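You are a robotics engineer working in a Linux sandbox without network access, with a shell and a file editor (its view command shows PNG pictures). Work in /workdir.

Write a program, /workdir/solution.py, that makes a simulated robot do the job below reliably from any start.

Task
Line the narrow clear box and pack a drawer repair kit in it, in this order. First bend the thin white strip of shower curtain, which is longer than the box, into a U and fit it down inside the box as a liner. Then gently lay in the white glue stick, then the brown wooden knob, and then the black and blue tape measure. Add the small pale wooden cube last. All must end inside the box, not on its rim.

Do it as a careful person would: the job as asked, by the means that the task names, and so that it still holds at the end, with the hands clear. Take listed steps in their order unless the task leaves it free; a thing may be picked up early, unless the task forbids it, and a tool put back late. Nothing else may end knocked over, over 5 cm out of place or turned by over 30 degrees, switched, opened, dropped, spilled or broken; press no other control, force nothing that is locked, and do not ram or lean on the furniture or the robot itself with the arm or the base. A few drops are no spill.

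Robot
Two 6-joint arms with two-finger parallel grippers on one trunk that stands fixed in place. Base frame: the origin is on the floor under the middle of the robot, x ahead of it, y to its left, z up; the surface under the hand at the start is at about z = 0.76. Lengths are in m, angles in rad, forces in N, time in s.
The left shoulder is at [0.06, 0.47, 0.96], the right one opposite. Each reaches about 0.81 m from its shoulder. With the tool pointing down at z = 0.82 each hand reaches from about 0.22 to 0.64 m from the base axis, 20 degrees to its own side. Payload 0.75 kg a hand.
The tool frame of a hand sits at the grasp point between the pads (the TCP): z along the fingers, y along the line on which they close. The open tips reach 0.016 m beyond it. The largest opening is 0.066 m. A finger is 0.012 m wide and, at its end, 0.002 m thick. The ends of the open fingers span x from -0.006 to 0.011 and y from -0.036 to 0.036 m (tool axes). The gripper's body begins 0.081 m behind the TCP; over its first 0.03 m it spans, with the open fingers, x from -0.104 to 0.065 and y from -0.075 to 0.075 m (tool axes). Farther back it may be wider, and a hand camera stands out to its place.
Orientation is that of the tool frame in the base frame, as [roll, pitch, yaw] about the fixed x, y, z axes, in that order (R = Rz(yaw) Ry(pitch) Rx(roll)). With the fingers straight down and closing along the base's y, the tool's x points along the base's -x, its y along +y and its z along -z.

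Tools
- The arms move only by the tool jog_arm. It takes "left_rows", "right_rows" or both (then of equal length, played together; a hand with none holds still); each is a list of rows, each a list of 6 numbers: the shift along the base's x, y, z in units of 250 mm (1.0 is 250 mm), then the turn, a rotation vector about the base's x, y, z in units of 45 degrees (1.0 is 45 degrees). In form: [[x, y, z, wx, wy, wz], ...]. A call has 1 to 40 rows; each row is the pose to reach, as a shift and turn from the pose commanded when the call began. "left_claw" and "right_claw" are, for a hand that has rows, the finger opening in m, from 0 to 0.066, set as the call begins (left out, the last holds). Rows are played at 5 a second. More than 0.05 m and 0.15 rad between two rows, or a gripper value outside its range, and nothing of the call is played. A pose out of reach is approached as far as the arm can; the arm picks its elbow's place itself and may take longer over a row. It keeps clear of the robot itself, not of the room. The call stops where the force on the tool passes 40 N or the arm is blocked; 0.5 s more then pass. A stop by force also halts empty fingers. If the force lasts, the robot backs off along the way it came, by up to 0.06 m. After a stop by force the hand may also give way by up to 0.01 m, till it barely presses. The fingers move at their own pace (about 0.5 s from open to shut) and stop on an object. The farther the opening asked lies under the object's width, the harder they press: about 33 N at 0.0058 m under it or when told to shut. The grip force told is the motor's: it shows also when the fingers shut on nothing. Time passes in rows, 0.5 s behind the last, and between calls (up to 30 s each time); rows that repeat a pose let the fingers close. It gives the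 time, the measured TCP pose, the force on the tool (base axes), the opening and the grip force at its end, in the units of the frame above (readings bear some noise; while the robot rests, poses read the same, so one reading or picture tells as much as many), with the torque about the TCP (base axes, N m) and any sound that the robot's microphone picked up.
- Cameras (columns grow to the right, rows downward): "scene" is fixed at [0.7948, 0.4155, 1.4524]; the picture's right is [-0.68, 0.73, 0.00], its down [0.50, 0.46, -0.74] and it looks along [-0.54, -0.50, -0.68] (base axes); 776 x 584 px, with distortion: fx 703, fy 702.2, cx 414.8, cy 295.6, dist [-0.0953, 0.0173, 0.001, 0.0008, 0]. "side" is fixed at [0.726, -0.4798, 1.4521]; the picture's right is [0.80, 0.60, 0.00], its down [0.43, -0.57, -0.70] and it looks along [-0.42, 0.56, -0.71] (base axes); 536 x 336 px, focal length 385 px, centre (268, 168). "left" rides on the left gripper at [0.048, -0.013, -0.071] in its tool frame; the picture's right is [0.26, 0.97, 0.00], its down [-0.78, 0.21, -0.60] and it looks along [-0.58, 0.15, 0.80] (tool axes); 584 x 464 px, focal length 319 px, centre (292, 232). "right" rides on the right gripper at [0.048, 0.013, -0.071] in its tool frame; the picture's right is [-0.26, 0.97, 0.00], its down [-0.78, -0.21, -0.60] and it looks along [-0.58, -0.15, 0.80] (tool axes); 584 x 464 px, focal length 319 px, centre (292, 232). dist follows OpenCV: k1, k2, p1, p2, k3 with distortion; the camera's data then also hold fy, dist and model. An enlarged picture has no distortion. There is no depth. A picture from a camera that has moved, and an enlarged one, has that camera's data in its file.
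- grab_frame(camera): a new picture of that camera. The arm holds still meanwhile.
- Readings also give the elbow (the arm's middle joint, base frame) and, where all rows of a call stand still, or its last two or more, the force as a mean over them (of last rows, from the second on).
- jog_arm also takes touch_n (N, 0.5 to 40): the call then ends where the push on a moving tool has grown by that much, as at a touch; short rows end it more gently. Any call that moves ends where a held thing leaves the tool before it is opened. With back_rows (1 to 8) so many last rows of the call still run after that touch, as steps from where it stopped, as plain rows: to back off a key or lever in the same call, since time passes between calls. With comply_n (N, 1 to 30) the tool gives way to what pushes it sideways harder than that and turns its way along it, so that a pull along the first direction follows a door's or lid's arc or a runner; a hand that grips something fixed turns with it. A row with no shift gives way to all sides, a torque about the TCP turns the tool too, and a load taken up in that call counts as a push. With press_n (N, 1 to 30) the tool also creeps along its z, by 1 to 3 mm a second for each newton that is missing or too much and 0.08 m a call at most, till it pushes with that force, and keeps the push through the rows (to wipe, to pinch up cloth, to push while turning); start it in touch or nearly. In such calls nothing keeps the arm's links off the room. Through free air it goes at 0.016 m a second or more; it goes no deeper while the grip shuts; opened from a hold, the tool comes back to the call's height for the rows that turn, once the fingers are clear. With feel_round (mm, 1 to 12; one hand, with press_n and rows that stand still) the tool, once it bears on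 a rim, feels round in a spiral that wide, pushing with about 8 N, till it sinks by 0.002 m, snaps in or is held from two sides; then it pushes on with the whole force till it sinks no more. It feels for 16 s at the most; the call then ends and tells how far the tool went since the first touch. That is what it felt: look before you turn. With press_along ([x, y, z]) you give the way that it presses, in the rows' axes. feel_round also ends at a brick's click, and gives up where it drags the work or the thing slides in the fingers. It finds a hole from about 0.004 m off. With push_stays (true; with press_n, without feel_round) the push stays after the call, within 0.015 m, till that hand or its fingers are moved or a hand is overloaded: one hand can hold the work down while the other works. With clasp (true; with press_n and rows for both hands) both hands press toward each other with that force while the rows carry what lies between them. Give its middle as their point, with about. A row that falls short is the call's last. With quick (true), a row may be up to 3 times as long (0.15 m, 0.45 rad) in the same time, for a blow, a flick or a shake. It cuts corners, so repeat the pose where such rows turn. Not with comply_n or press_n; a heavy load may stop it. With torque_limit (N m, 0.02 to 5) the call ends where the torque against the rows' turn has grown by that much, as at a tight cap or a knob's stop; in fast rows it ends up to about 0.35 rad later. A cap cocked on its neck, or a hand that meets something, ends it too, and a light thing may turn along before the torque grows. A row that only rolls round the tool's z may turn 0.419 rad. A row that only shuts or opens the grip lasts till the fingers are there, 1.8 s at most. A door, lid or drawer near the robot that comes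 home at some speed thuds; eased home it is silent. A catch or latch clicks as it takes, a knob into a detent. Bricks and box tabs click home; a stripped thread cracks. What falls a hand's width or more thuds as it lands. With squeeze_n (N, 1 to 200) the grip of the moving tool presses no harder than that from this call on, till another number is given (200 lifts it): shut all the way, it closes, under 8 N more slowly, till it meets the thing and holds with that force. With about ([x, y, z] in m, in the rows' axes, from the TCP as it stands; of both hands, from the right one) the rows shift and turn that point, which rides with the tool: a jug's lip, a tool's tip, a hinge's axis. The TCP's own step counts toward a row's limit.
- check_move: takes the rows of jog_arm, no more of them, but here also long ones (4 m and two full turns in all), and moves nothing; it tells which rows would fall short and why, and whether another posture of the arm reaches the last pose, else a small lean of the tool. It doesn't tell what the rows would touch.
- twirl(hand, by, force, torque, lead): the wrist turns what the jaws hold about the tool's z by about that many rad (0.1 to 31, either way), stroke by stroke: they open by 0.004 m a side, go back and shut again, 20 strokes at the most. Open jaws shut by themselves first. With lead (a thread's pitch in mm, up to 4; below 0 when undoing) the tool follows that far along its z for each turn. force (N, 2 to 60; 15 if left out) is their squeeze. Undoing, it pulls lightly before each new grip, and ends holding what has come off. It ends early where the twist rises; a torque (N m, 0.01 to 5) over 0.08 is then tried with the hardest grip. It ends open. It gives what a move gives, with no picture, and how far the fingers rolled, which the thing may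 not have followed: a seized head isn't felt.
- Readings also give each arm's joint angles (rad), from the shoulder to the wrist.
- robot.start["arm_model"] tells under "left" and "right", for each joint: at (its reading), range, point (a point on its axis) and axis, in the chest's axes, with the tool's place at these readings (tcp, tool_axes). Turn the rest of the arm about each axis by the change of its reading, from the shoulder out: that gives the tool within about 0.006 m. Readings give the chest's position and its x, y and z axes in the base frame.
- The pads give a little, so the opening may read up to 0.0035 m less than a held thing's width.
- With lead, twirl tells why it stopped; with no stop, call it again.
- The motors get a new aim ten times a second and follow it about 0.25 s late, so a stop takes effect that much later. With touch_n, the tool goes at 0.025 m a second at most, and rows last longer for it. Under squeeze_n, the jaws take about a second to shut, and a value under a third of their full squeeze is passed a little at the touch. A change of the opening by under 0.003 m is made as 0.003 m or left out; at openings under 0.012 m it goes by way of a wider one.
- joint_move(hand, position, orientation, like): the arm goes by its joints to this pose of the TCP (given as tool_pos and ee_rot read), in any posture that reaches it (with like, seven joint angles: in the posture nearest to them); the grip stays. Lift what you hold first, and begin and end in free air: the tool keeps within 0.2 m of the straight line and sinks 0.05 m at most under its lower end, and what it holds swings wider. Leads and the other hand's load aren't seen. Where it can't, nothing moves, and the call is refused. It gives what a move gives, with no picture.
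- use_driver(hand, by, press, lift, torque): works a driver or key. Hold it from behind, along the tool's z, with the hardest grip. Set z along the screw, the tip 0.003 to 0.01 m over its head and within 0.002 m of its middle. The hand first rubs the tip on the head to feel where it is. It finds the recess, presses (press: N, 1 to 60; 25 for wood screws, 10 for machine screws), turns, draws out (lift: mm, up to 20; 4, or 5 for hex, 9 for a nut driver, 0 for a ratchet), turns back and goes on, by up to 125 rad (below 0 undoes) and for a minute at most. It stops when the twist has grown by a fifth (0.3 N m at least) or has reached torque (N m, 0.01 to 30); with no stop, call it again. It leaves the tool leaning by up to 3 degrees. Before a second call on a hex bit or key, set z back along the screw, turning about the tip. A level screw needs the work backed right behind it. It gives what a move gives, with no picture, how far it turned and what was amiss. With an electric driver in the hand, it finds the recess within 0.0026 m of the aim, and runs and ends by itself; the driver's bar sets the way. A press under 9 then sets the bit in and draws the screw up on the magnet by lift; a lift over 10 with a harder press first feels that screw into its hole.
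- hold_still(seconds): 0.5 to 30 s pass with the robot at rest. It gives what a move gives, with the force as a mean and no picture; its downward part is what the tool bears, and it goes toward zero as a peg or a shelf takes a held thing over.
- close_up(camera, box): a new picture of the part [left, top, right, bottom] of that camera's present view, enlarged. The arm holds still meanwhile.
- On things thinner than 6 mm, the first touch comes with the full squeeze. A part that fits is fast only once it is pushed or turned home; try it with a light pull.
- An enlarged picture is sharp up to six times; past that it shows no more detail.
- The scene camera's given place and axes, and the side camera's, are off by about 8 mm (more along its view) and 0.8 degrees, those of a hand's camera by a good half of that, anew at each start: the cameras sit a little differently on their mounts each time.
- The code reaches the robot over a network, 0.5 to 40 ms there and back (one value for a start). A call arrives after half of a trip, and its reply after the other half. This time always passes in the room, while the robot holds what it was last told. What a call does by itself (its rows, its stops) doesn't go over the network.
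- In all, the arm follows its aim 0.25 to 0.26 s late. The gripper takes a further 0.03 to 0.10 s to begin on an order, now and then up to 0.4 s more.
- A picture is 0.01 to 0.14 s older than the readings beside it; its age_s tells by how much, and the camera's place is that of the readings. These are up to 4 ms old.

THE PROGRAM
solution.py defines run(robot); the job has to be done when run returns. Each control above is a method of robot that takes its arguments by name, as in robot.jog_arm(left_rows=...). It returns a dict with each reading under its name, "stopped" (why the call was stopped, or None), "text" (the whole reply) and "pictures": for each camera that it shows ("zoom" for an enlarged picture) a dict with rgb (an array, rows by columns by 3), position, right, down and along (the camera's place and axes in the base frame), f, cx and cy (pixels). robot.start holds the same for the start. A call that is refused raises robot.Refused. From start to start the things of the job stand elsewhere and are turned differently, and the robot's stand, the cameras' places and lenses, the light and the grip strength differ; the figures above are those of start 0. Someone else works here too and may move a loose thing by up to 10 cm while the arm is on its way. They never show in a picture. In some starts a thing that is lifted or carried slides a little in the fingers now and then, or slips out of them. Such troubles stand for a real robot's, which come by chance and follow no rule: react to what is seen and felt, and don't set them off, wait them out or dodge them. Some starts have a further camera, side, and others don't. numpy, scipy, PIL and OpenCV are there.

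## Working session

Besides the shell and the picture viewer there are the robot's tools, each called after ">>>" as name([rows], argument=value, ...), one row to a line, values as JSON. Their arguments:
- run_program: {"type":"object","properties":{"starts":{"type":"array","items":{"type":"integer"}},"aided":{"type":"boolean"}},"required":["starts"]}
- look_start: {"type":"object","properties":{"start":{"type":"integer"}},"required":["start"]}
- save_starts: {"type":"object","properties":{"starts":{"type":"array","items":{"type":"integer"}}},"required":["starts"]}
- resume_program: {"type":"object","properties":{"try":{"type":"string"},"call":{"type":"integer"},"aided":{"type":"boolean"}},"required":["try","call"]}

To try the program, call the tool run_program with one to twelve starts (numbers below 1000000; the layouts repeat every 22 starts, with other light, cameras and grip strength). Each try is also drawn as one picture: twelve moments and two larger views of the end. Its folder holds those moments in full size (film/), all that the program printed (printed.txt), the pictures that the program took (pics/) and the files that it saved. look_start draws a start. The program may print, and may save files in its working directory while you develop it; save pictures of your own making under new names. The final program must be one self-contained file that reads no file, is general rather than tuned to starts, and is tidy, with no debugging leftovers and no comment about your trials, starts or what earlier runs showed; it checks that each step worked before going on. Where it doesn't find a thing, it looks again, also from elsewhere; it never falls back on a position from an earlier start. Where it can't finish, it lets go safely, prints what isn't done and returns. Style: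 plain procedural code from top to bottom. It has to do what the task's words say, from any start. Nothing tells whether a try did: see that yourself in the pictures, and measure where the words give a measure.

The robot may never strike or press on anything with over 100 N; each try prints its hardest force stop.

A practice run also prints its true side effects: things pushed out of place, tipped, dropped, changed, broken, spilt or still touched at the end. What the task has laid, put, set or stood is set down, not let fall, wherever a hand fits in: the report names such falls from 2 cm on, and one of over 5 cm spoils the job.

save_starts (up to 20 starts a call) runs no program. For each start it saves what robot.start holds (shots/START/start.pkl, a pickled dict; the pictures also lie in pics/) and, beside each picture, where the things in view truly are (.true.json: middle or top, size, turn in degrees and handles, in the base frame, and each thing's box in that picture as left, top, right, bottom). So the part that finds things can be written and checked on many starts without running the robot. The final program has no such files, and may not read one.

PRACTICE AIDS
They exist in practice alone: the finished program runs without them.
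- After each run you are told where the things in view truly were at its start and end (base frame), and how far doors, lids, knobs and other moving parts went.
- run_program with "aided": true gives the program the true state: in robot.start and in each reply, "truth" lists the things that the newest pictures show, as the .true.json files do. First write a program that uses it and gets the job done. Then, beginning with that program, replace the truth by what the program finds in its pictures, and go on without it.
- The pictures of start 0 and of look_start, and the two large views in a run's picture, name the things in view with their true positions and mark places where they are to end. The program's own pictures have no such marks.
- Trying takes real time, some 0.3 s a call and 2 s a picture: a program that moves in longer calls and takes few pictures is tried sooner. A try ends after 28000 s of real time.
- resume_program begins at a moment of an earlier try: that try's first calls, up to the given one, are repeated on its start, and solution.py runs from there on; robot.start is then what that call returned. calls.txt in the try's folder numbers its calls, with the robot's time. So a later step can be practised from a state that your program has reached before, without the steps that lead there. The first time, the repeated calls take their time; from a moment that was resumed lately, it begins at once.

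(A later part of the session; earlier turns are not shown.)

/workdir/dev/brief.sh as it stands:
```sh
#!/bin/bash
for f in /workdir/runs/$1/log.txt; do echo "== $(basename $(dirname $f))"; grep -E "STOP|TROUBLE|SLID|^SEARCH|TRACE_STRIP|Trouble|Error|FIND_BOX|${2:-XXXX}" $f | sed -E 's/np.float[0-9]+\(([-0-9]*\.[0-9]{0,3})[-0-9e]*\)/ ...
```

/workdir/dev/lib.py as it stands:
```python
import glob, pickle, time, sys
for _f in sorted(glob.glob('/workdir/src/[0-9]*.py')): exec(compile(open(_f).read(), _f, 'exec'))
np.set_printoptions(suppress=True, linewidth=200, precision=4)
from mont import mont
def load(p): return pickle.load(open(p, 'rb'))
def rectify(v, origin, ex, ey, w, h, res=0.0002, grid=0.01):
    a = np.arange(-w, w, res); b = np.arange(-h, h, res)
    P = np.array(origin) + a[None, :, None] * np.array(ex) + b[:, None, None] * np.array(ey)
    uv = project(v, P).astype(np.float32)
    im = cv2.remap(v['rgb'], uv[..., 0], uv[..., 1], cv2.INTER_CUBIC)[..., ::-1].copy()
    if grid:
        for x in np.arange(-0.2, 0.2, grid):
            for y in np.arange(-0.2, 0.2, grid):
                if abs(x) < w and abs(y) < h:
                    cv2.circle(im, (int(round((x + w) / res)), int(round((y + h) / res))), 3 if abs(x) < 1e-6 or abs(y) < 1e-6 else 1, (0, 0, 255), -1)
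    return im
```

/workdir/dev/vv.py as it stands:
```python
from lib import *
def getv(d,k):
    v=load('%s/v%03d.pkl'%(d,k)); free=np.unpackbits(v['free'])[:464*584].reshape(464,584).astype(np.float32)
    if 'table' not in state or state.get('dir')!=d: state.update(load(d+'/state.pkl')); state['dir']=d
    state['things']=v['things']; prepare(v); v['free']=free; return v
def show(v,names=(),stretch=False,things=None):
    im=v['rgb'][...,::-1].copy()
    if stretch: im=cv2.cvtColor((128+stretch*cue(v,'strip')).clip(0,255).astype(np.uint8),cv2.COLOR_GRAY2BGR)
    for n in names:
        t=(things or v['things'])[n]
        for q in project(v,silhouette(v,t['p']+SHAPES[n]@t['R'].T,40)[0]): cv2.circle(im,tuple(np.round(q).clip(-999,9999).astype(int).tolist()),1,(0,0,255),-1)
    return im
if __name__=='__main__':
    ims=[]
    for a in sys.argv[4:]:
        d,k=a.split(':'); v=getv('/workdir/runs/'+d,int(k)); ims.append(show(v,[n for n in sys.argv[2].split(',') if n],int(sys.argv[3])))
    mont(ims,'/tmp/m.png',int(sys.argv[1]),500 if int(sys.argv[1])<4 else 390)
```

>>> run_program(starts=[72,73,74,75,76,77,78,79,80,81,82,83], aided=true)

```text
start 72: the program ran to its end; ended at 353 s after 303 calls; force stops 0; side effects: none; picture: runs/040_start72/film.png
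truly, at the start (base frame, m): shower curtain scrap middle [0.37, -0.2, 0.761], its own corners [[0.264, -0.178, 0.76], [0.268, -0.238, 0.76], [0.476, -0.222, 0.76], [0.472, -0.162, 0.76]], 100% lying open; ring box top [0.4, 0.0, 0.764], turned -90.0 degrees; glue stick middle [0.28, 0.0, 0.774], turned 0.0 degrees; old wooden knob middle [0.268, 0.176, 0.773], turned -113.0 degrees; tape measure middle [0.416, 0.237, 0.793], turned 65.0 degrees; wooden block middle [0.339, -0.269, 0.772], turned 163.0 degrees; ring box middle [0.4, 0.0, 0.79], turned -90.0 degrees; trial board middle [0.28, 0.0, 0.764], turned -90.0 degrees; gem cluster middle [0.524, -0.178, 0.763], turned -15.0 degrees; gem cluster middle [0.552, -0.116, 0.763], turned -70.0 degrees; clear gem middle [0.528, 0.063, 0.767], turned -137.0 degrees; black gem middle [0.532, 0.205, 0.767], turned 67.0 degrees; clear gem middle [0.549, 0.047, 0.767], turned -8.0 degrees; orange gem middle [0.53, 0.242, 0.767], turned 91.0 degrees; clear gem middle [0.536, 0.088, 0.767], turned 154.0 degrees; blue dish middle [0.555, 0.225, 0.773], turned -90.0 degrees
truly, at the end (base frame, m): shower curtain scrap middle [0.399, 0.002, 0.776], its own corners [[0.376, -0.066, 0.802], [0.421, -0.069, 0.804], [0.428, 0.062, 0.812], [0.373, 0.067, 0.814]], 70% lying open; ring box top [0.399, 0.0, 0.764], turned -89.0 degrees; glue stick middle [0.374, 0.004, 0.77], turned -1.0 degrees; old wooden knob middle [0.398, -0.037, 0.778], turned -76.0 degrees; tape measure middle [0.402, 0.022, 0.798], turned 90.0 degrees; wooden block middle [0.396, -0.039, 0.803], turned 136.0 degrees; ring box middle [0.399, 0.0, 0.79], turned -89.0 degrees; orange gem middle [0.53, 0.242, 0.767], turned 91.0 degrees; black gem middle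 [0.532, 0.205, 0.767], turned 67.0 degrees; gem cluster middle [0.537, -0.337, 0.763], turned 40.0 degrees; black gem middle [0.552, 0.231, 0.767], turned -136.0 degrees; gem cluster middle [0.524, -0.178, 0.763], turned -15.0 degrees; blue dish middle [0.555, 0.225, 0.773], turned -90.0 degrees; blue gem middle [0.563, 0.252, 0.767], turned -90.0 degrees; orange gem middle [0.559, 0.209, 0.767], turned -83.0 degrees; green dish middle [0.555, 0.375, 0.773], turned -90.0 degrees

start 73: the program ran to its end; ended at 336 s after 280 calls; force stops 0; side effects: none; picture: runs/040_start73/film.png
truly, at the start (base frame, m): shower curtain scrap middle [0.37, -0.2, 0.761], its own corners [[0.264, -0.178, 0.76], [0.268, -0.238, 0.76], [0.476, -0.222, 0.76], [0.472, -0.162, 0.76]], 100% lying open; ring box top [0.4, 0.0, 0.764], turned -90.0 degrees; glue stick middle [0.28, 0.0, 0.774], turned 0.0 degrees; old wooden knob middle [0.365, 0.235, 0.773], turned 61.0 degrees; tape measure middle [0.361, 0.147, 0.793], turned -176.0 degrees; wooden block middle [0.38, -0.338, 0.772], turned -83.0 degrees; ring box middle [0.4, 0.0, 0.79], turned -90.0 degrees; trial board middle [0.28, 0.0, 0.764], turned -90.0 degrees; clear gem middle [0.528, 0.063, 0.767], turned -137.0 degrees; clear gem middle [0.536, 0.088, 0.767], turned 154.0 degrees; black gem middle [0.532, 0.205, 0.767], turned 67.0 degrees; orange gem middle [0.53, 0.242, 0.767], turned 91.0 degrees; white dish middle [0.555, 0.075, 0.773], turned -90.0 degrees; clear gem middle [0.557, 0.071, 0.767], turned -133.0 degrees; clear gem middle [0.549, 0.047, 0.767], turned -8.0 degrees; clear gem middle [0.564, 0.093, 0.767], turned -67.0 degrees
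truly, at the end (base frame, m): shower curtain scrap middle [0.404, -0.006, 0.774], its own corners [[0.381, -0.063, 0.78], [0.428, -0.059, 0.779], [0.425, 0.059, 0.791], [0.378, 0.069, 0.794]], 66% lying open; ring box top [0.401, 0.002, 0.764], turned -88.0 degrees; glue stick middle [0.421, 0.015, 0.77], turned 10.0 degrees; old wooden knob middle [0.403, -0.036, 0.778], turned 99.0 degrees; tape measure middle [0.396, 0.021, 0.798], turned 100.0 degrees; wooden block middle [0.398, -0.038, 0.803], turned 1.0 degrees; ring box middle [0.401, 0.002, 0.79], turned -88.0 degrees; orange gem middle [0.53, 0.242, 0.767], turned 91.0 degrees; black gem middle [0.532, 0.205, 0.767], turned 67.0 degrees; gem cluster middle [0.537, -0.337, 0.763], turned 40.0 degrees; gem cluster middle [0.524, -0.178, 0.763], turned -15.0 degrees; black gem middle [0.552, 0.231, 0.767], turned -136.0 degrees; blue dish middle [0.555, 0.225, 0.773], turned -90.0 degrees; blue gem middle [0.563, 0.252, 0.767], turned -90.0 degrees; orange gem middle [0.559, 0.209, 0.767], turned -83.0 degrees; green dish middle [0.555, 0.375, 0.773], turned -90.0 degrees

start 74: the program ran to its end; ended at 340 s after 290 calls; force stops 0; side effects: none; picture: runs/040_start74/film.png
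truly, at the start (base frame, m): shower curtain scrap middle [0.37, -0.2, 0.761], its own corners [[0.264, -0.178, 0.76], [0.268, -0.238, 0.76], [0.476, -0.222, 0.76], [0.472, -0.162, 0.76]], 100% lying open; ring box top [0.408, -0.045, 0.764], turned 100.0 degrees; glue stick middle [0.28, 0.0, 0.774], turned 0.0 degrees; old wooden knob middle [0.315, 0.176, 0.773], turned 58.0 degrees; tape measure middle [0.443, 0.179, 0.793], turned -78.0 degrees; wooden block middle [0.354, -0.292, 0.772], turned 98.0 degrees; ring box middle [0.408, -0.045, 0.79], turned 100.0 degrees; trial board middle [0.28, 0.0, 0.764], turned -90.0 degrees; clear gem middle [0.528, 0.063, 0.767], turned -137.0 degrees; clear gem middle [0.536, 0.088, 0.767], turned 154.0 degrees; clear gem middle [0.549, 0.047, 0.767], turned -8.0 degrees; white dish middle [0.555, 0.075, 0.773], turned -90.0 degrees; gem cluster middle [0.524, -0.178, 0.763], turned -15.0 degrees; clear gem middle [0.557, 0.071, 0.767], turned -133.0 degrees; clear gem middle [0.564, 0.093, 0.767], turned -67.0 degrees; black gem middle [0.532, 0.205, 0.767], turned 67.0 degrees
truly, at the end (base frame, m): shower curtain scrap middle [0.41, -0.046, 0.776], its own corners [[0.393, -0.113, 0.802], [0.441, -0.111, 0.812], [0.424, 0.024, 0.811], [0.37, 0.012, 0.81]], 70% lying open; ring box top [0.409, -0.045, 0.764], turned 99.0 degrees; glue stick middle [0.388, -0.051, 0.77], turned 9.0 degrees; old wooden knob middle [0.419, -0.084, 0.778], turned 86.0 degrees; tape measure middle [0.411, -0.025, 0.798], turned -79.0 degrees; wooden block middle [0.418, -0.079, 0.803], turned -171.0 degrees; ring box middle [0.409, -0.045, 0.79], turned 99.0 degrees; gem cluster middle [0.537, -0.337, 0.763], turned 40.0 degrees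; orange gem middle [0.53, 0.242, 0.767], turned 91.0 degrees; black gem middle [0.532, 0.205, 0.767], turned 67.0 degrees; black gem middle [0.552, 0.231, 0.767], turned -136.0 degrees; blue dish middle [0.555, 0.225, 0.773], turned -90.0 degrees; orange gem middle [0.559, 0.209, 0.767], turned -83.0 degrees; blue gem middle [0.563, 0.252, 0.767], turned -90.0 degrees; gem cluster middle [0.524, -0.178, 0.763], turned -15.0 degrees; gem cluster middle [0.562, -0.396, 0.763], turned -82.0 degrees

start 75: the program ran to its end; ended at 321 s after 268 calls; force stops 0; side effects: none; picture: runs/040_start75/film.png
truly, at the start (base frame, m): shower curtain scrap middle [0.37, -0.15, 0.761], its own corners [[0.264, -0.128, 0.76], [0.268, -0.188, 0.76], [0.476, -0.172, 0.76], [0.472, -0.112, 0.76]], 100% lying open; ring box top [0.4, 0.05, 0.764], turned -90.0 degrees; glue stick middle [0.28, 0.05, 0.774], turned 0.0 degrees; old wooden knob middle [0.278, 0.33, 0.773], turned 89.0 degrees; tape measure middle [0.444, 0.32, 0.793], turned 0.0 degrees; wooden block middle [0.255, -0.248, 0.772], turned 109.0 degrees; ring box middle [0.4, 0.05, 0.79], turned -90.0 degrees; trial board middle [0.28, 0.05, 0.764], turned -90.0 degrees; gem cluster middle [0.524, -0.128, 0.763], turned -15.0 degrees; gem cluster middle [0.552, -0.066, 0.763], turned -70.0 degrees; clear gem middle [0.528, 0.113, 0.767], turned -137.0 degrees; clear gem middle [0.549, 0.097, 0.767], turned -8.0 degrees; black gem middle [0.532, 0.255, 0.767], turned 67.0 degrees; clear gem middle [0.536, 0.138, 0.767], turned 154.0 degrees; gem cluster middle [0.537, -0.287, 0.763], turned 40.0 degrees; orange gem middle [0.53, 0.292, 0.767], turned 91.0 degrees
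truly, at the end (base frame, m): shower curtain scrap middle [0.401, 0.054, 0.775], its own corners [[0.373, -0.012, 0.795], [0.421, -0.019, 0.795], [0.433, 0.11, 0.818], [0.378, 0.12, 0.818]], 70% lying open; ring box top [0.4, 0.05, 0.764], turned -90.0 degrees; glue stick middle [0.42, 0.048, 0.77], turned 0.0 degrees; old wooden knob middle [0.397, 0.012, 0.777], turned 117.0 degrees; tape measure middle [0.398, 0.069, 0.798], turned -90.0 degrees; wooden block middle [0.394, 0.012, 0.803], turned 179.0 degrees; ring box middle [0.4, 0.05, 0.79], turned -90.0 degrees; orange gem middle [0.53, 0.292, 0.767], turned 91.0 degrees; black gem middle [0.532, 0.255, 0.767], turned 67.0 degrees; gem cluster middle [0.537, -0.287, 0.763], turned 40.0 degrees; black gem middle [0.552, 0.281, 0.767], turned -136.0 degrees; blue dish middle [0.555, 0.275, 0.773], turned -90.0 degrees; blue gem middle [0.563, 0.302, 0.767], turned -90.0 degrees; orange gem middle [0.559, 0.259, 0.767], turned -83.0 degrees; gem cluster middle [0.524, -0.128, 0.763], turned -15.0 degrees; green dish middle [0.555, 0.425, 0.773], turned -90.0 degrees
truly, parts that move: glue gun switch slides from 0 (shut) to 10 (open) mm: 0 at the start, 0 to 0 on the way, 0 at the end

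start 76: the program ran to its end; ended at 336 s after 278 calls; force stops 0; side effects: none; picture: runs/040_start76/film.png
truly, at the start (base frame, m): shower curtain scrap middle [0.37, -0.2, 0.761], its own corners [[0.264, -0.178, 0.76], [0.268, -0.238, 0.76], [0.476, -0.222, 0.76], [0.472, -0.162, 0.76]], 100% lying open; ring box top [0.415, -0.02, 0.764], turned -76.0 degrees; glue stick middle [0.28, 0.0, 0.774], turned 0.0 degrees; old wooden knob middle [0.333, 0.202, 0.773], turned -175.0 degrees; tape measure middle [0.332, 0.273, 0.793], turned 48.0 degrees; wooden block middle [0.274, -0.264, 0.772], turned 139.0 degrees; ring box middle [0.415, -0.02, 0.79], turned -76.0 degrees; trial board middle [0.28, 0.0, 0.764], turned -90.0 degrees; gem cluster middle [0.524, -0.178, 0.763], turned -15.0 degrees; clear gem middle [0.528, 0.063, 0.767], turned -137.0 degrees; clear gem middle [0.536, 0.088, 0.767], turned 154.0 degrees; black gem middle [0.532, 0.205, 0.767], turned 67.0 degrees; gem cluster middle [0.552, -0.116, 0.763], turned -70.0 degrees; white dish middle [0.555, 0.075, 0.773], turned -90.0 degrees; clear gem middle [0.549, 0.047, 0.767], turned -8.0 degrees; clear gem middle [0.557, 0.071, 0.767], turned -133.0 degrees
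truly, at the end (base frame, m): shower curtain scrap middle [0.415, -0.022, 0.772], its own corners [[0.409, -0.086, 0.764], [0.454, -0.059, 0.764], [0.419, 0.052, 0.805], [0.37, 0.03, 0.805]], 70% lying open; ring box top [0.415, -0.02, 0.764], turned -76.0 degrees; glue stick middle [0.437, -0.016, 0.77], turned 10.0 degrees; old wooden knob middle [0.42, -0.056, 0.777], turned -118.0 degrees; tape measure middle [0.404, 0.001, 0.798], turned -76.0 degrees; wooden block middle [0.421, -0.056, 0.803], turned -167.0 degrees; ring box middle [0.415, -0.02, 0.79], turned -76.0 degrees; orange gem middle [0.53, 0.242, 0.767], turned 91.0 degrees; gem cluster middle [0.537, -0.337, 0.763], turned 40.0 degrees; black gem middle [0.532, 0.205, 0.767], turned 67.0 degrees; black gem middle [0.552, 0.231, 0.767], turned -136.0 degrees; blue dish middle [0.555, 0.225, 0.773], turned -90.0 degrees; gem cluster middle [0.524, -0.178, 0.763], turned -15.0 degrees; blue gem middle [0.563, 0.252, 0.767], turned -90.0 degrees; orange gem middle [0.559, 0.209, 0.767], turned -83.0 degrees; black gem middle [0.579, 0.223, 0.767], turned 165.0 degrees

start 77: the program ran to its end; ended at 344 s after 290 calls; force stops 0; side effects: none; picture: runs/040_start77/film.png
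truly, at the start (base frame, m): shower curtain scrap middle [0.37, -0.2, 0.761], its own corners [[0.264, -0.178, 0.76], [0.268, -0.238, 0.76], [0.476, -0.222, 0.76], [0.472, -0.162, 0.76]], 100% lying open; ring box top [0.416, 0.009, 0.764], turned -92.0 degrees; glue stick middle [0.28, 0.0, 0.774], turned 0.0 degrees; old wooden knob middle [0.302, 0.233, 0.773], turned -107.0 degrees; tape measure middle [0.434, 0.258, 0.793], turned 138.0 degrees; wooden block middle [0.299, -0.357, 0.772], turned -76.0 degrees; ring box middle [0.416, 0.009, 0.79], turned -92.0 degrees; trial board middle [0.28, 0.0, 0.764], turned -90.0 degrees; gem cluster middle [0.524, -0.178, 0.763], turned -15.0 degrees; gem cluster middle [0.552, -0.116, 0.763], turned -70.0 degrees; clear gem middle [0.528, 0.063, 0.767], turned -137.0 degrees; clear gem middle [0.549, 0.047, 0.767], turned -8.0 degrees; gem cluster middle [0.537, -0.337, 0.763], turned 40.0 degrees; clear gem middle [0.536, 0.088, 0.767], turned 154.0 degrees; white dish middle [0.555, 0.075, 0.773], turned -90.0 degrees; clear gem middle [0.557, 0.071, 0.767], turned -133.0 degrees
truly, at the end (base frame, m): shower curtain scrap middle [0.415, 0.018, 0.775], its own corners [[0.395, -0.058, 0.764], [0.439, -0.04, 0.764], [0.437, 0.081, 0.827], [0.382, 0.067, 0.824]], 69% lying open; ring box top [0.416, 0.007, 0.764], turned -92.0 degrees; glue stick middle [0.435, 0.005, 0.77], turned -5.0 degrees; old wooden knob middle [0.41, -0.031, 0.777], turned -67.0 degrees; tape measure middle [0.414, 0.028, 0.798], turned 86.0 degrees; wooden block middle [0.409, -0.027, 0.803], turned -48.0 degrees; ring box middle [0.416, 0.007, 0.79], turned -92.0 degrees; orange gem middle [0.53, 0.242, 0.767], turned 91.0 degrees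; black gem middle [0.532, 0.205, 0.767], turned 67.0 degrees; gem cluster middle [0.524, -0.178, 0.763], turned -15.0 degrees; black gem middle [0.552, 0.231, 0.767], turned -136.0 degrees; blue dish middle [0.555, 0.225, 0.773], turned -90.0 degrees; gem cluster middle [0.537, -0.337, 0.763], turned 40.0 degrees; blue gem middle [0.563, 0.252, 0.767], turned -90.0 degrees; orange gem middle [0.559, 0.209, 0.767], turned -83.0 degrees; green dish middle [0.555, 0.375, 0.773], turned -90.0 degrees

start 78: the program ran to its end; ended at 431 s after 358 calls; force stops 0; side effects: none; picture: runs/040_start78/film.png
truly, at the start (base frame, m): shower curtain scrap middle [0.42, -0.15, 0.761], its own corners [[0.314, -0.128, 0.76], [0.318, -0.188, 0.76], [0.526, -0.172, 0.76], [0.522, -0.112, 0.76]], 100% lying open; ring box top [0.463, 0.02, 0.764], turned 100.0 degrees; glue stick middle [0.33, 0.05, 0.774], turned 0.0 degrees; old wooden knob middle [0.331, 0.224, 0.773], turned -45.0 degrees; tape measure middle [0.412, 0.243, 0.793], turned 69.0 degrees; wooden block middle [0.45, -0.229, 0.772], turned 47.0 degrees; ring box middle [0.463, 0.02, 0.79], turned 100.0 degrees; trial board middle [0.33, 0.05, 0.764], turned -90.0 degrees; gem cluster middle [0.574, -0.128, 0.763], turned -15.0 degrees; gem cluster middle [0.602, -0.066, 0.763], turned -70.0 degrees; gem cluster middle [0.587, -0.287, 0.763], turned 40.0 degrees; clear gem middle [0.578, 0.113, 0.767], turned -137.0 degrees; gem cluster middle [0.612, -0.346, 0.763], turned -82.0 degrees; clear gem middle [0.599, 0.097, 0.767], turned -8.0 degrees; clear gem middle [0.586, 0.138, 0.767], turned 154.0 degrees; clear gem middle [0.607, 0.121, 0.767], turned -133.0 degrees
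truly, at the end (base frame, m): shower curtain scrap middle [0.466, 0.02, 0.774], its own corners [[0.448, -0.048, 0.801], [0.499, -0.04, 0.804], [0.483, 0.084, 0.809], [0.429, 0.082, 0.805]], 68% lying open; ring box top [0.463, 0.02, 0.764], turned 100.0 degrees; glue stick middle [0.489, 0.023, 0.77], turned 11.0 degrees; old wooden knob middle [0.468, -0.021, 0.778], turned -1.0 degrees; tape measure middle [0.454, 0.041, 0.801], turned 97.0 degrees; wooden block middle [0.467, -0.014, 0.803], turned 58.0 degrees; ring box middle [0.463, 0.02, 0.79], turned 100.0 degrees; orange gem middle [0.58, 0.292, 0.767], turned 91.0 degrees; black gem middle [0.582, 0.255, 0.767], turned 67.0 degrees; black gem middle [0.602, 0.281, 0.767], turned -136.0 degrees; blue dish middle [0.605, 0.275, 0.773], turned -90.0 degrees; orange gem middle [0.609, 0.259, 0.767], turned -83.0 degrees; blue gem middle [0.613, 0.302, 0.767], turned -90.0 degrees; gem cluster middle [0.587, -0.287, 0.763], turned 40.0 degrees; black gem middle [0.629, 0.273, 0.767], turned 165.0 degrees; clear gem middle [0.586, 0.138, 0.767], turned 154.0 degrees
truly, parts that move: glue gun switch slides from 0 (shut) to 10 (open) mm: 0 at the start, 0 to 0 on the way, 0 at the end

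start 79: the program ran to its end; ended at 331 s after 285 calls; force stops 0; side effects: none; picture: runs/040_start79/film.png
truly, at the start (base frame, m): shower curtain scrap middle [0.37, -0.2, 0.761], its own corners [[0.264, -0.178, 0.76], [0.268, -0.238, 0.76], [0.476, -0.222, 0.76], [0.472, -0.162, 0.76]], 100% lying open; ring box top [0.4, 0.0, 0.764], turned -90.0 degrees; glue stick middle [0.28, 0.0, 0.774], turned 0.0 degrees; old wooden knob middle [0.367, 0.214, 0.773], turned 37.0 degrees; tape measure middle [0.384, 0.288, 0.793], turned 168.0 degrees; wooden block middle [0.454, -0.413, 0.772], turned -78.0 degrees; ring box middle [0.4, 0.0, 0.79], turned -90.0 degrees; trial board middle [0.28, 0.0, 0.764], turned -90.0 degrees; gem cluster middle [0.524, -0.178, 0.763], turned -15.0 degrees; gem cluster middle [0.552, -0.116, 0.763], turned -70.0 degrees; black gem middle [0.532, 0.205, 0.767], turned 67.0 degrees; orange gem middle [0.53, 0.242, 0.767], turned 91.0 degrees; clear gem middle [0.536, 0.088, 0.767], turned 155.0 degrees; clear gem middle [0.528, 0.063, 0.767], turned -137.0 degrees; clear gem middle [0.549, 0.047, 0.767], turned -8.0 degrees; blue dish middle [0.555, 0.225, 0.773], turned -90.0 degrees
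truly, at the end (base frame, m): shower curtain scrap middle [0.4, 0.001, 0.774], its own corners [[0.378, -0.062, 0.764], [0.422, -0.062, 0.764], [0.429, 0.063, 0.814], [0.373, 0.065, 0.815]], 70% lying open; ring box top [0.4, 0.0, 0.764], turned -90.0 degrees; glue stick middle [0.418, -0.001, 0.77], turned 1.0 degrees; old wooden knob middle [0.396, -0.04, 0.778], turned 79.0 degrees; tape measure middle [0.396, 0.018, 0.798], turned 90.0 degrees; wooden block middle [0.395, -0.04, 0.803], turned -1.0 degrees; ring box middle [0.4, 0.0, 0.79], turned -90.0 degrees; orange gem middle [0.53, 0.242, 0.767], turned 91.0 degrees; black gem middle [0.532, 0.205, 0.767], turned 67.0 degrees; gem cluster middle [0.537, -0.337, 0.763], turned 40.0 degrees; gem cluster middle [0.524, -0.178, 0.763], turned -15.0 degrees; black gem middle [0.552, 0.231, 0.767], turned -136.0 degrees; blue dish middle [0.555, 0.225, 0.773], turned -90.0 degrees; blue gem middle [0.563, 0.252, 0.767], turned -90.0 degrees; orange gem middle [0.559, 0.209, 0.767], turned -83.0 degrees; green dish middle [0.555, 0.375, 0.773], turned -90.0 degrees
truly, parts that move: glue gun switch slides from 0 (shut) to 10 (open) mm: 0 at the start, 0 to 0 on the way, 0 at the end

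start 80: the program ran to its end; ended at 327 s after 277 calls; force stops 0; side effects: none; picture: runs/040_start80/film.png
truly, at the start (base frame, m): shower curtain scrap middle [0.37, -0.15, 0.761], its own corners [[0.264, -0.128, 0.76], [0.268, -0.188, 0.76], [0.476, -0.172, 0.76], [0.472, -0.112, 0.76]], 100% lying open; ring box top [0.414, 0.043, 0.764], turned -78.0 degrees; glue stick middle [0.28, 0.05, 0.774], turned 0.0 degrees; old wooden knob middle [0.367, 0.25, 0.773], turned 97.0 degrees; tape measure middle [0.36, 0.33, 0.793], turned 142.0 degrees; wooden block middle [0.392, -0.39, 0.772], turned 124.0 degrees; ring box middle [0.414, 0.043, 0.79], turned -78.0 degrees; trial board middle [0.28, 0.05, 0.764], turned -90.0 degrees; clear gem middle [0.528, 0.113, 0.767], turned -137.0 degrees; clear gem middle [0.536, 0.138, 0.767], turned 155.0 degrees; gem cluster middle [0.524, -0.128, 0.763], turned -15.0 degrees; black gem middle [0.532, 0.255, 0.767], turned 67.0 degrees; white dish middle [0.555, 0.125, 0.773], turned -90.0 degrees; orange gem middle [0.53, 0.292, 0.767], turned 91.0 degrees; clear gem middle [0.549, 0.097, 0.767], turned -8.0 degrees; clear gem middle [0.557, 0.121, 0.767], turned -133.0 degrees
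truly, at the end (base frame, m): shower curtain scrap middle [0.413, 0.045, 0.775], its own corners [[0.408, -0.028, 0.809], [0.453, -0.013, 0.798], [0.434, 0.107, 0.807], [0.378, 0.107, 0.813]], 69% lying open; ring box top [0.414, 0.043, 0.764], turned -78.0 degrees; glue stick middle [0.394, 0.039, 0.77], turned -170.0 degrees; old wooden knob middle [0.423, 0.008, 0.778], turned 140.0 degrees; tape measure middle [0.411, 0.066, 0.798], turned 100.0 degrees; wooden block middle [0.421, 0.007, 0.803], turned 145.0 degrees; ring box middle [0.414, 0.043, 0.79], turned -78.0 degrees; gem cluster middle [0.537, -0.287, 0.763], turned 40.0 degrees; orange gem middle [0.53, 0.292, 0.767], turned 91.0 degrees; black gem middle [0.532, 0.255, 0.767], turned 67.0 degrees; black gem middle [0.552, 0.281, 0.767], turned -136.0 degrees; blue dish middle [0.555, 0.275, 0.773], turned -90.0 degrees; gem cluster middle [0.524, -0.128, 0.763], turned -15.0 degrees; blue gem middle [0.563, 0.302, 0.767], turned -90.0 degrees; orange gem middle [0.559, 0.259, 0.767], turned -83.0 degrees; black gem middle [0.579, 0.273, 0.767], turned 165.0 degrees
truly, parts that move: glue gun switch slides from 0 (shut) to 10 (open) mm: 0 at the start, 0 to 0 on the way, 0 at the end

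start 81: the program ran to its end; ended at 346 s after 294 calls; force stops 0; side effects: none; picture: runs/040_start81/film.png
truly, at the start (base frame, m): shower curtain scrap middle [0.37, -0.2, 0.761], its own corners [[0.264, -0.178, 0.76], [0.268, -0.238, 0.76], [0.476, -0.222, 0.76], [0.472, -0.162, 0.76]], 100% lying open; ring box top [0.424, -0.034, 0.764], turned -97.0 degrees; glue stick middle [0.28, 0.0, 0.774], turned 0.0 degrees; old wooden knob middle [0.285, 0.213, 0.773], turned -43.0 degrees; tape measure middle [0.445, 0.315, 0.793], turned -54.0 degrees; wooden block middle [0.314, -0.359, 0.772], turned 77.0 degrees; ring box middle [0.424, -0.034, 0.79], turned -97.0 degrees; gem cluster middle [0.524, -0.178, 0.763], turned -15.0 degrees; gem cluster middle [0.552, -0.116, 0.763], turned -70.0 degrees; trial board middle [0.28, 0.0, 0.764], turned -90.0 degrees; gem cluster middle [0.537, -0.337, 0.763], turned 40.0 degrees; gem cluster middle [0.562, -0.396, 0.763], turned -82.0 degrees; clear gem middle [0.549, 0.047, 0.767], turned -8.0 degrees; clear gem middle [0.528, 0.063, 0.767], turned -137.0 degrees; clear gem middle [0.557, 0.071, 0.767], turned -133.0 degrees; white dish middle [0.555, 0.075, 0.773], turned -90.0 degrees
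truly, at the end (base frame, m): shower curtain scrap middle [0.424, -0.026, 0.775], its own corners [[0.392, -0.096, 0.795], [0.433, -0.107, 0.794], [0.46, 0.026, 0.816], [0.405, 0.034, 0.819]], 69% lying open; ring box top [0.424, -0.034, 0.764], turned -97.0 degrees; glue stick middle [0.445, -0.037, 0.77], turned -5.0 degrees; old wooden knob middle [0.42, -0.068, 0.778], turned -17.0 degrees; tape measure middle [0.425, -0.008, 0.798], turned -97.0 degrees; wooden block middle [0.42, -0.067, 0.803], turned 157.0 degrees; ring box middle [0.424, -0.034, 0.79], turned -97.0 degrees; orange gem middle [0.53, 0.242, 0.767], turned 91.0 degrees; gem cluster middle [0.537, -0.337, 0.763], turned 40.0 degrees; black gem middle [0.532, 0.205, 0.767], turned 67.0 degrees; black gem middle [0.552, 0.231, 0.767], turned -136.0 degrees; blue dish middle [0.555, 0.225, 0.773], turned -90.0 degrees; orange gem middle [0.559, 0.209, 0.767], turned -83.0 degrees; blue gem middle [0.563, 0.252, 0.767], turned -90.0 degrees; gem cluster middle [0.524, -0.178, 0.763], turned -15.0 degrees; black gem middle [0.579, 0.223, 0.767], turned 165.0 degrees

start 82: the program ran to its end; ended at 331 s after 277 calls; force stops 0; side effects: none; picture: runs/040_start82/film.png
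truly, at the start (base frame, m): shower curtain scrap middle [0.42, -0.15, 0.761], its own corners [[0.314, -0.128, 0.76], [0.318, -0.188, 0.76], [0.526, -0.172, 0.76], [0.522, -0.112, 0.76]], 100% lying open; ring box top [0.464, 0.084, 0.764], turned 84.0 degrees; glue stick middle [0.33, 0.05, 0.774], turned 0.0 degrees; old wooden knob middle [0.356, 0.228, 0.773], turned 144.0 degrees; tape measure middle [0.467, 0.341, 0.793], turned 160.0 degrees; wooden block middle [0.325, -0.266, 0.772], turned 86.0 degrees; ring box middle [0.464, 0.084, 0.79], turned 84.0 degrees; trial board middle [0.33, 0.05, 0.764], turned -90.0 degrees; black gem middle [0.582, 0.255, 0.767], turned 67.0 degrees; orange gem middle [0.58, 0.292, 0.767], turned 91.0 degrees; black gem middle [0.602, 0.281, 0.767], turned -136.0 degrees; blue dish middle [0.605, 0.275, 0.773], turned -90.0 degrees; clear gem middle [0.586, 0.138, 0.767], turned 155.0 degrees; clear gem middle [0.578, 0.113, 0.767], turned -137.0 degrees; orange gem middle [0.609, 0.259, 0.767], turned -83.0 degrees; blue gem middle [0.613, 0.302, 0.767], turned -90.0 degrees
truly, at the end (base frame, m): shower curtain scrap middle [0.461, 0.083, 0.775], its own corners [[0.426, 0.025, 0.797], [0.468, 0.007, 0.805], [0.497, 0.14, 0.807], [0.444, 0.149, 0.811]], 69% lying open; ring box top [0.462, 0.081, 0.764], turned 84.0 degrees; glue stick middle [0.481, 0.082, 0.77], turned -7.0 degrees; old wooden knob middle [0.453, 0.043, 0.778], turned 177.0 degrees; tape measure middle [0.462, 0.104, 0.798], turned 83.0 degrees; wooden block middle [0.452, 0.044, 0.803], turned 174.0 degrees; ring box middle [0.462, 0.081, 0.79], turned 84.0 degrees; gem cluster middle [0.587, -0.287, 0.763], turned 40.0 degrees; orange gem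 middle [0.58, 0.292, 0.767], turned 91.0 degrees; black gem middle [0.582, 0.255, 0.767], turned 67.0 degrees; gem cluster middle [0.574, -0.128, 0.763], turned -15.0 degrees; black gem middle [0.602, 0.281, 0.767], turned -136.0 degrees; green dish middle [0.605, 0.425, 0.773], turned -90.0 degrees; blue dish middle [0.605, 0.275, 0.773], turned -90.0 degrees; blue gem middle [0.613, 0.302, 0.767], turned -90.0 degrees; orange gem middle [0.609, 0.259, 0.767], turned -83.0 degrees

start 83: the program ran to its end; ended at 335 s after 291 calls; force stops 0; side effects: none; picture: runs/040_start83/film.png
truly, at the start (base frame, m): shower curtain scrap middle [0.37, -0.2, 0.761], its own corners [[0.264, -0.178, 0.76], [0.268, -0.238, 0.76], [0.476, -0.222, 0.76], [0.472, -0.162, 0.76]], 100% lying open; ring box top [0.4, 0.0, 0.764], turned -90.0 degrees; glue stick middle [0.28, 0.0, 0.774], turned 0.0 degrees; old wooden knob middle [0.421, 0.265, 0.773], turned -40.0 degrees; tape measure middle [0.395, 0.163, 0.793], turned 1.0 degrees; wooden block middle [0.285, -0.27, 0.772], turned 115.0 degrees; ring box middle [0.4, 0.0, 0.79], turned -90.0 degrees; trial board middle [0.28, 0.0, 0.764], turned -90.0 degrees; black gem middle [0.532, 0.205, 0.767], turned 67.0 degrees; clear gem middle [0.536, 0.088, 0.767], turned 154.0 degrees; clear gem middle [0.528, 0.063, 0.767], turned -137.0 degrees; orange gem middle [0.53, 0.242, 0.767], turned 91.0 degrees; blue dish middle [0.555, 0.225, 0.773], turned -90.0 degrees; white dish middle [0.555, 0.075, 0.773], turned -90.0 degrees; black gem middle [0.552, 0.231, 0.767], turned -136.0 degrees; orange gem middle [0.559, 0.209, 0.767], turned -83.0 degrees
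truly, at the end (base frame, m): shower curtain scrap middle [0.401, 0.008, 0.775], its own corners [[0.372, -0.06, 0.779], [0.404, -0.072, 0.789], [0.436, 0.053, 0.822], [0.382, 0.074, 0.823]], 67% lying open; ring box top [0.399, 0.0, 0.764], turned -91.0 degrees; glue stick middle [0.384, -0.002, 0.77], turned -180.0 degrees; old wooden knob middle [0.406, -0.036, 0.777], turned -21.0 degrees; tape measure middle [0.406, 0.022, 0.798], turned -90.0 degrees; wooden block middle [0.405, -0.034, 0.803], turned 89.0 degrees; ring box middle [0.399, 0.0, 0.79], turned -91.0 degrees; orange gem middle [0.53, 0.242, 0.767], turned 91.0 degrees; black gem middle [0.532, 0.205, 0.767], turned 67.0 degrees; black gem middle [0.552, 0.231, 0.767], turned -136.0 degrees; blue dish middle [0.555, 0.225, 0.773], turned -90.0 degrees; gem cluster middle [0.524, -0.178, 0.763], turned -15.0 degrees; gem cluster middle [0.537, -0.337, 0.763], turned 40.0 degrees; blue gem middle [0.563, 0.252, 0.767], turned -90.0 degrees; orange gem middle [0.559, 0.209, 0.767], turned -83.0 degrees; green dish middle [0.555, 0.375, 0.773], turned -90.0 degrees
```

```bash
cd /workdir && dev/brief.sh '040*' '^OK'; cat dev/t10.py; OMP_NUM_THREADS=1 python3 dev/t10.py '040*'
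```

```text
== 040_start72
(0.030, 0.723);(-0.005, 0.999);(0.003, 0.999);(-0.001, 0.995);STOP call 210 stopped in row 4 (left hand): the held thing left the tool;TROUBLE Packing the tape: the tape slipped out of the fingers;SEARCH tape #211;SEARCH -> tape;OK The box is lined and packed.;
== 040_start73
(0.018, 0.973);(4.163, 0.999);(0.003, 0.999);(4.163, 0.997);OK The box is lined and packed.;
== 040_start74
(0.022, 0.518);(0.003, 0.999);(0.004, 0.999);(0.003, 0.974);OK The box is lined and packed.;
== 040_start75
(0.030, 0.901);(-0.004, 0.999);(4.163, 0.999);(-0.002, 0.999);OK The box is lined and packed.;
== 040_start76
(0.016, 0.997);(0.003, 0.999);(0.004, 0.999);(0.004, 0.932);OK The box is lined and packed.;
== 040_start77
(0.013, 0.999);(0.003, 0.999);(0.006, 0.999);(0.004, 0.984);OK The box is lined and packed.;
== 040_start78
(0.028, 0.764);(-0.002, 0.999);(0.001, 0.999);(-0.004, 0.999);SEARCH tape #257;TROUBLE The tape was let go in the box and is not on the table, but it does not show clearly.;OK The box is lined and packed.;
== 040_start79
(0.021, 0.999);(-0.001, 0.999);(0.004, 0.999);(4.163, 0.997);OK The box is lined and packed.;
== 040_start80
(0.007, 0.999);(0.004, 0.999);(-0.002, 0.999);OK The box is lined and packed.;
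== 040_start81
(0.015, 0.998);(0.001, 0.999);(0.001, 0.999);(0.003, 0.942);OK The box is lined and packed.;
== 040_start82
(0.019, 0.996);(0.001, 0.997);(0.004, 0.998);(0.004, 0.999);OK The box is lined and packed.;
== 040_start83
(0.016, 0.997);(0.001, 0.999);(0.001, 0.999);(-0.004, 0.998);SLID tape [ 0.  -0.  -4.7] [0. 0. 0.];OK The box is lined and packed.;
from vv import *
for d in sorted(glob.glob('/workdir/runs/'+sys.argv[1])):
    F=sorted(glob.glob(d+'/v*.pkl')); V=[load(f) for f in F]
    out={}
    for v in V:
        T=v['truth']
        if not T or 'ring box' not in T or 'shower curtain scrap' not in T or v['held'] or (v['cur']=='strip' and v is not [w for w in V if w['cur']=='strip'][-2]): continue
        t=T['shower curtain scrap']; b=T['ring box']
        c=np.array(t['own_corners']); ya=np.radians(b['yaw']); a=np.array([np.cos(ya),np.sin(ya),0]); a*=np.sign(a[1]); x=np.cross(a,UP)
        L=np.c_[(c-b['centre'])@a,(c-b['centre'])@x,c[:,2]-0.76]*1e3
        L=L[np.lexsort((L[:,1],L[:,0]>0))]
        out[v['cur']]='%d/%d %d/%d far %d'%(L[0,0],L[0,2],L[1,0],L[1,2],L[2:,2].mean())
    print(d.split('start')[1],' | '.join(k[:5]+' '+o for k,o in out.items()))
72 strip -63/44 -72/48 far 62 | stick -59/41 -70/47 far 55 | knob -64/43 -71/45 far 56 | tape -65/42 -68/44 far 52 | cube -65/42 -69/44 far 52
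73 strip -69/26 -66/22 far 58 | stick -68/29 -61/24 far 34 | knob -63/21 -61/16 far 34 | tape -64/20 -61/19 far 32 | cube -64/20 -61/19 far 32
74 strip -59/30 -68/30 far 56 | stick -63/43 -74/53 far 50 | knob -65/43 -70/52 far 52 | tape -64/42 -70/52 far 50 | cube -64/42 -70/52 far 50
75 strip -60/42 -71/45 far 64 | stick -64/39 -64/36 far 61 | knob -61/38 -67/36 far 61 | tape -62/35 -69/35 far 57 | cube -62/35 -69/35 far 57
76 strip -68/31 -58/16 far 55 | stick -61/4 -48/4 far 52 | knob -62/4 -48/4 far 52 | tape -62/4 -47/4 far 45 | cube -62/4 -47/4 far 45
77 strip -63/31 -59/24 far 60 | stick -65/4 -46/4 far 71 | knob -65/4 -46/4 far 71 | tape -65/4 -46/4 far 65 | cube -65/4 -46/4 far 65
78 strip -59/46 -73/47 far 62 | stick -62/43 -66/41 far 55 | knob -62/42 -67/41 far 55 | tape -64/41 -65/44 far 47 | cube -64/41 -65/44 far 47
79 strip -63/18 -61/16 far 62 | stick -62/7 -60/4 far 56 | knob -62/4 -61/4 far 55 | tape -62/4 -62/4 far 54 | cube -62/4 -62/4 far 54
80 strip -65/60 -71/34 far 62 | stick -66/50 -65/39 far 55 | knob -68/49 -63/38 far 55 | tape -68/49 -62/38 far 50 | cube -68/49 -62/38 far 49
81 strip -64/38 -70/43 far 66 | stick -65/36 -70/34 far 64 | knob -65/35 -71/34 far 65 | tape -65/35 -71/34 far 57 | cube -65/35 -71/34 far 57
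82 strip -55/23 -70/18 far 60 | stick -56/39 -71/25 far 55 | knob -58/36 -73/46 far 55 | tape -58/37 -73/46 far 49 | cube -59/37 -72/45 far 49
83 strip -59/43 -73/47 far 62 | stick -60/19 -72/29 far 68 | knob -60/20 -72/28 far 68 | tape -60/19 -71/29 far 62 | cube -60/19 -71/29 far 62
```

```bash
cd /workdir && cat dev/vv.py dev/crop.py; grep -n "look\|INSPECT\|PACK " runs/040_start76/log.txt | head -40 | cut -c1-80; ls runs/040_start76/film runs/040_start76 | head -40
```

```text
from lib import *
def getv(d,k):
    v=load('%s/v%03d.pkl'%(d,k)); free=np.unpackbits(v['free'])[:464*584].reshape(464,584).astype(np.float32)
    if 'table' not in state or state.get('dir')!=d: state.update(load(d+'/state.pkl')); state['dir']=d
    state['things']=v['things']; prepare(v); v['free']=free; return v
def show(v,names=(),stretch=False,things=None):
    im=v['rgb'][...,::-1].copy()
    if stretch: im=cv2.cvtColor((128+stretch*cue(v,'strip')).clip(0,255).astype(np.uint8),cv2.COLOR_GRAY2BGR)
    for n in names:
        t=(things or v['things'])[n]
        for q in project(v,silhouette(v,t['p']+SHAPES[n]@t['R'].T,40)[0]): cv2.circle(im,tuple(np.round(q).clip(-999,9999).astype(int).tolist()),1,(0,0,255),-1)
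    return im
if __name__=='__main__':
    ims=[]
    for a in sys.argv[4:]:
        d,k=a.split(':'); v=getv('/workdir/runs/'+d,int(k)); ims.append(show(v,[n for n in sys.argv[2].split(',') if n],int(sys.argv[3])))
    mont(ims,'/tmp/m.png',int(sys.argv[1]),500 if int(sys.argv[1])<4 else 390)
from vv import *
ims=[]
for a in sys.argv[3:]:
    d,k=a.split(':'); v=getv('/workdir/runs/'+d,int(k)); b=v['things']['box']; m=project(v,b['p']+0.04*UP).astype(int); h=int(0.13*v['f']/np.linalg.norm(v['C']-b['p']-0.04*UP))
    im=cv2.copyMakeBorder(show(v,stretch=int(sys.argv[2])),300,300,300,300,cv2.BORDER_CONSTANT)
    ims.append(cv2.resize(im[300+m[1]-h:300+m[1]+h,300+m[0]-h:300+m[0]+h],(400,400),interpolation=cv2.INTER_CUBIC))
mont(ims,'/tmp/m.png',int(sys.argv[1]),1500//int(sys.argv[1]))
14:  look 1 r  box [0.415, -0.02, 0.79] y-76.0 t0 strip [0.37, -0.2, 0.761] top 
15:  look 2 l  box [0.415, -0.02, 0.79] y-76.0 t0 strip [0.37, -0.2, 0.761] top 
28:  look 3 l  box [0.415, -0.02, 0.79] y-76.0 t0 strip [0.395, 0.021, 0.858] to
40:  look 4 l  box [0.415, -0.02, 0.79] y-76.0 t0 strip [0.402, 0.022, 0.857] to
47:  look 5 l  box [0.415, -0.02, 0.79] y-76.0 t0 strip [0.406, 0.003, 0.812] to
56:INSPECT  #113
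59:  look 6 r  box [0.415, -0.02, 0.79] y-76.0 t0 strip [0.414, -0.021, 0.781] t
60:  look 7 l  box [0.415, -0.02, 0.79] y-76.0 t0 strip [0.414, -0.021, 0.781] t
64:PACK stick #119
68:  look 8 r  box [0.415, -0.02, 0.79] y-76.0 t0 stick [0.28, 0.0, 0.774] y0.0 
80:  look 9 l  box [0.415, -0.02, 0.79] y-76.0 t0 stick [0.415, -0.024, 0.839] y
81:  look 10 r  box [0.415, -0.02, 0.79] y-76.0 t0 stick [0.415, -0.024, 0.839] 
99:INSPECT  #151
102:  look 11 r  box [0.415, -0.02, 0.79] y-76.0 t0 stick [0.433, -0.017, 0.77] 
103:  look 12 l  box [0.415, -0.02, 0.79] y-76.0 t0 stick [0.433, -0.017, 0.77] 
107:PACK knob #157
112:  look 13 l  box [0.415, -0.02, 0.79] y-76.0 t0 knob [0.333, 0.202, 0.773] y
124:  look 14 r  box [0.415, -0.02, 0.79] y-76.0 t0 knob [0.42, -0.041, 0.845] y
125:  look 15 l  box [0.415, -0.02, 0.79] y-76.0 t0 knob [0.419, -0.041, 0.845] 
143:INSPECT  #192
146:  look 16 l  box [0.415, -0.02, 0.79] y-76.0 t0 knob [0.42, -0.056, 0.778] y
147:  look 17 r  box [0.415, -0.02, 0.79] y-76.0 t0 knob [0.42, -0.056, 0.778] y
152:PACK tape #198
156:  look 18 l  box [0.415, -0.02, 0.79] y-76.0 t0 tape [0.332, 0.273, 0.793] y
168:  look 19 r  box [0.415, -0.02, 0.79] y-76.0 t0 tape [0.407, 0.001, 0.87] y-
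169:  look 20 l  box [0.415, -0.02, 0.79] y-76.0 t0 tape [0.407, 0.001, 0.871] y
187:INSPECT  #230
190:  look 21 l  box [0.415, -0.02, 0.79] y-76.0 t0 tape [0.404, 0.001, 0.798] y
191:  look 22 r  box [0.415, -0.02, 0.79] y-76.0 t0 tape [0.404, 0.001, 0.798] y
196:PACK cube #236
201:  look 23 r  box [0.415, -0.02, 0.79] y-76.0 t0 cube [0.274, -0.264, 0.772] 
213:  look 24 l  box [0.415, -0.02, 0.79] y-76.0 t0 cube [0.423, -0.053, 0.876] 
214:  look 25 r  box [0.415, -0.02, 0.79] y-76.0 t0 cube [0.423, -0.053, 0.876] 
232:INSPECT  #271
235:  look 26 r  box [0.415, -0.02, 0.79] y-76.0 t0 cube [0.421, -0.056, 0.803] 
236:  look 27 l  box [0.415, -0.02, 0.79] y-76.0 t0 cube [0.421, -0.056, 0.803] 
runs/040_start76:
calls.txt
film
film.png
log.txt
pics
printed.txt
solution.py
state.pkl
state_cube.pkl
state_knob.pkl
state_stick.pkl
state_strip.pkl
state_tape.pkl
survey.pkl
v001.pkl
v002.pkl
v003.pkl
v004.pkl
v005.pkl
v006.pkl
v007.pkl
v008.pkl
v009.pkl
v010.pkl
v011.pkl
v012.pkl
v013.pkl
v014.pkl
v015.pkl
v016.pkl
v017.pkl
v018.pkl
v019.pkl
v020.pkl
v021.pkl
v022.pkl
v023.pkl
v024.pkl
v025.pkl
```

```bash
cd /workdir && OMP_NUM_THREADS=1 python3 dev/crop.py 4 0 040_start76:6 040_start76:7 040_start76:11 040_start76:12 040_start79:6 040_start79:7 040_start79:11 040_start79:12 040_start72:6 040_start72:7 040_start77:7 040_start77:12
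```

```text
(no output)
```

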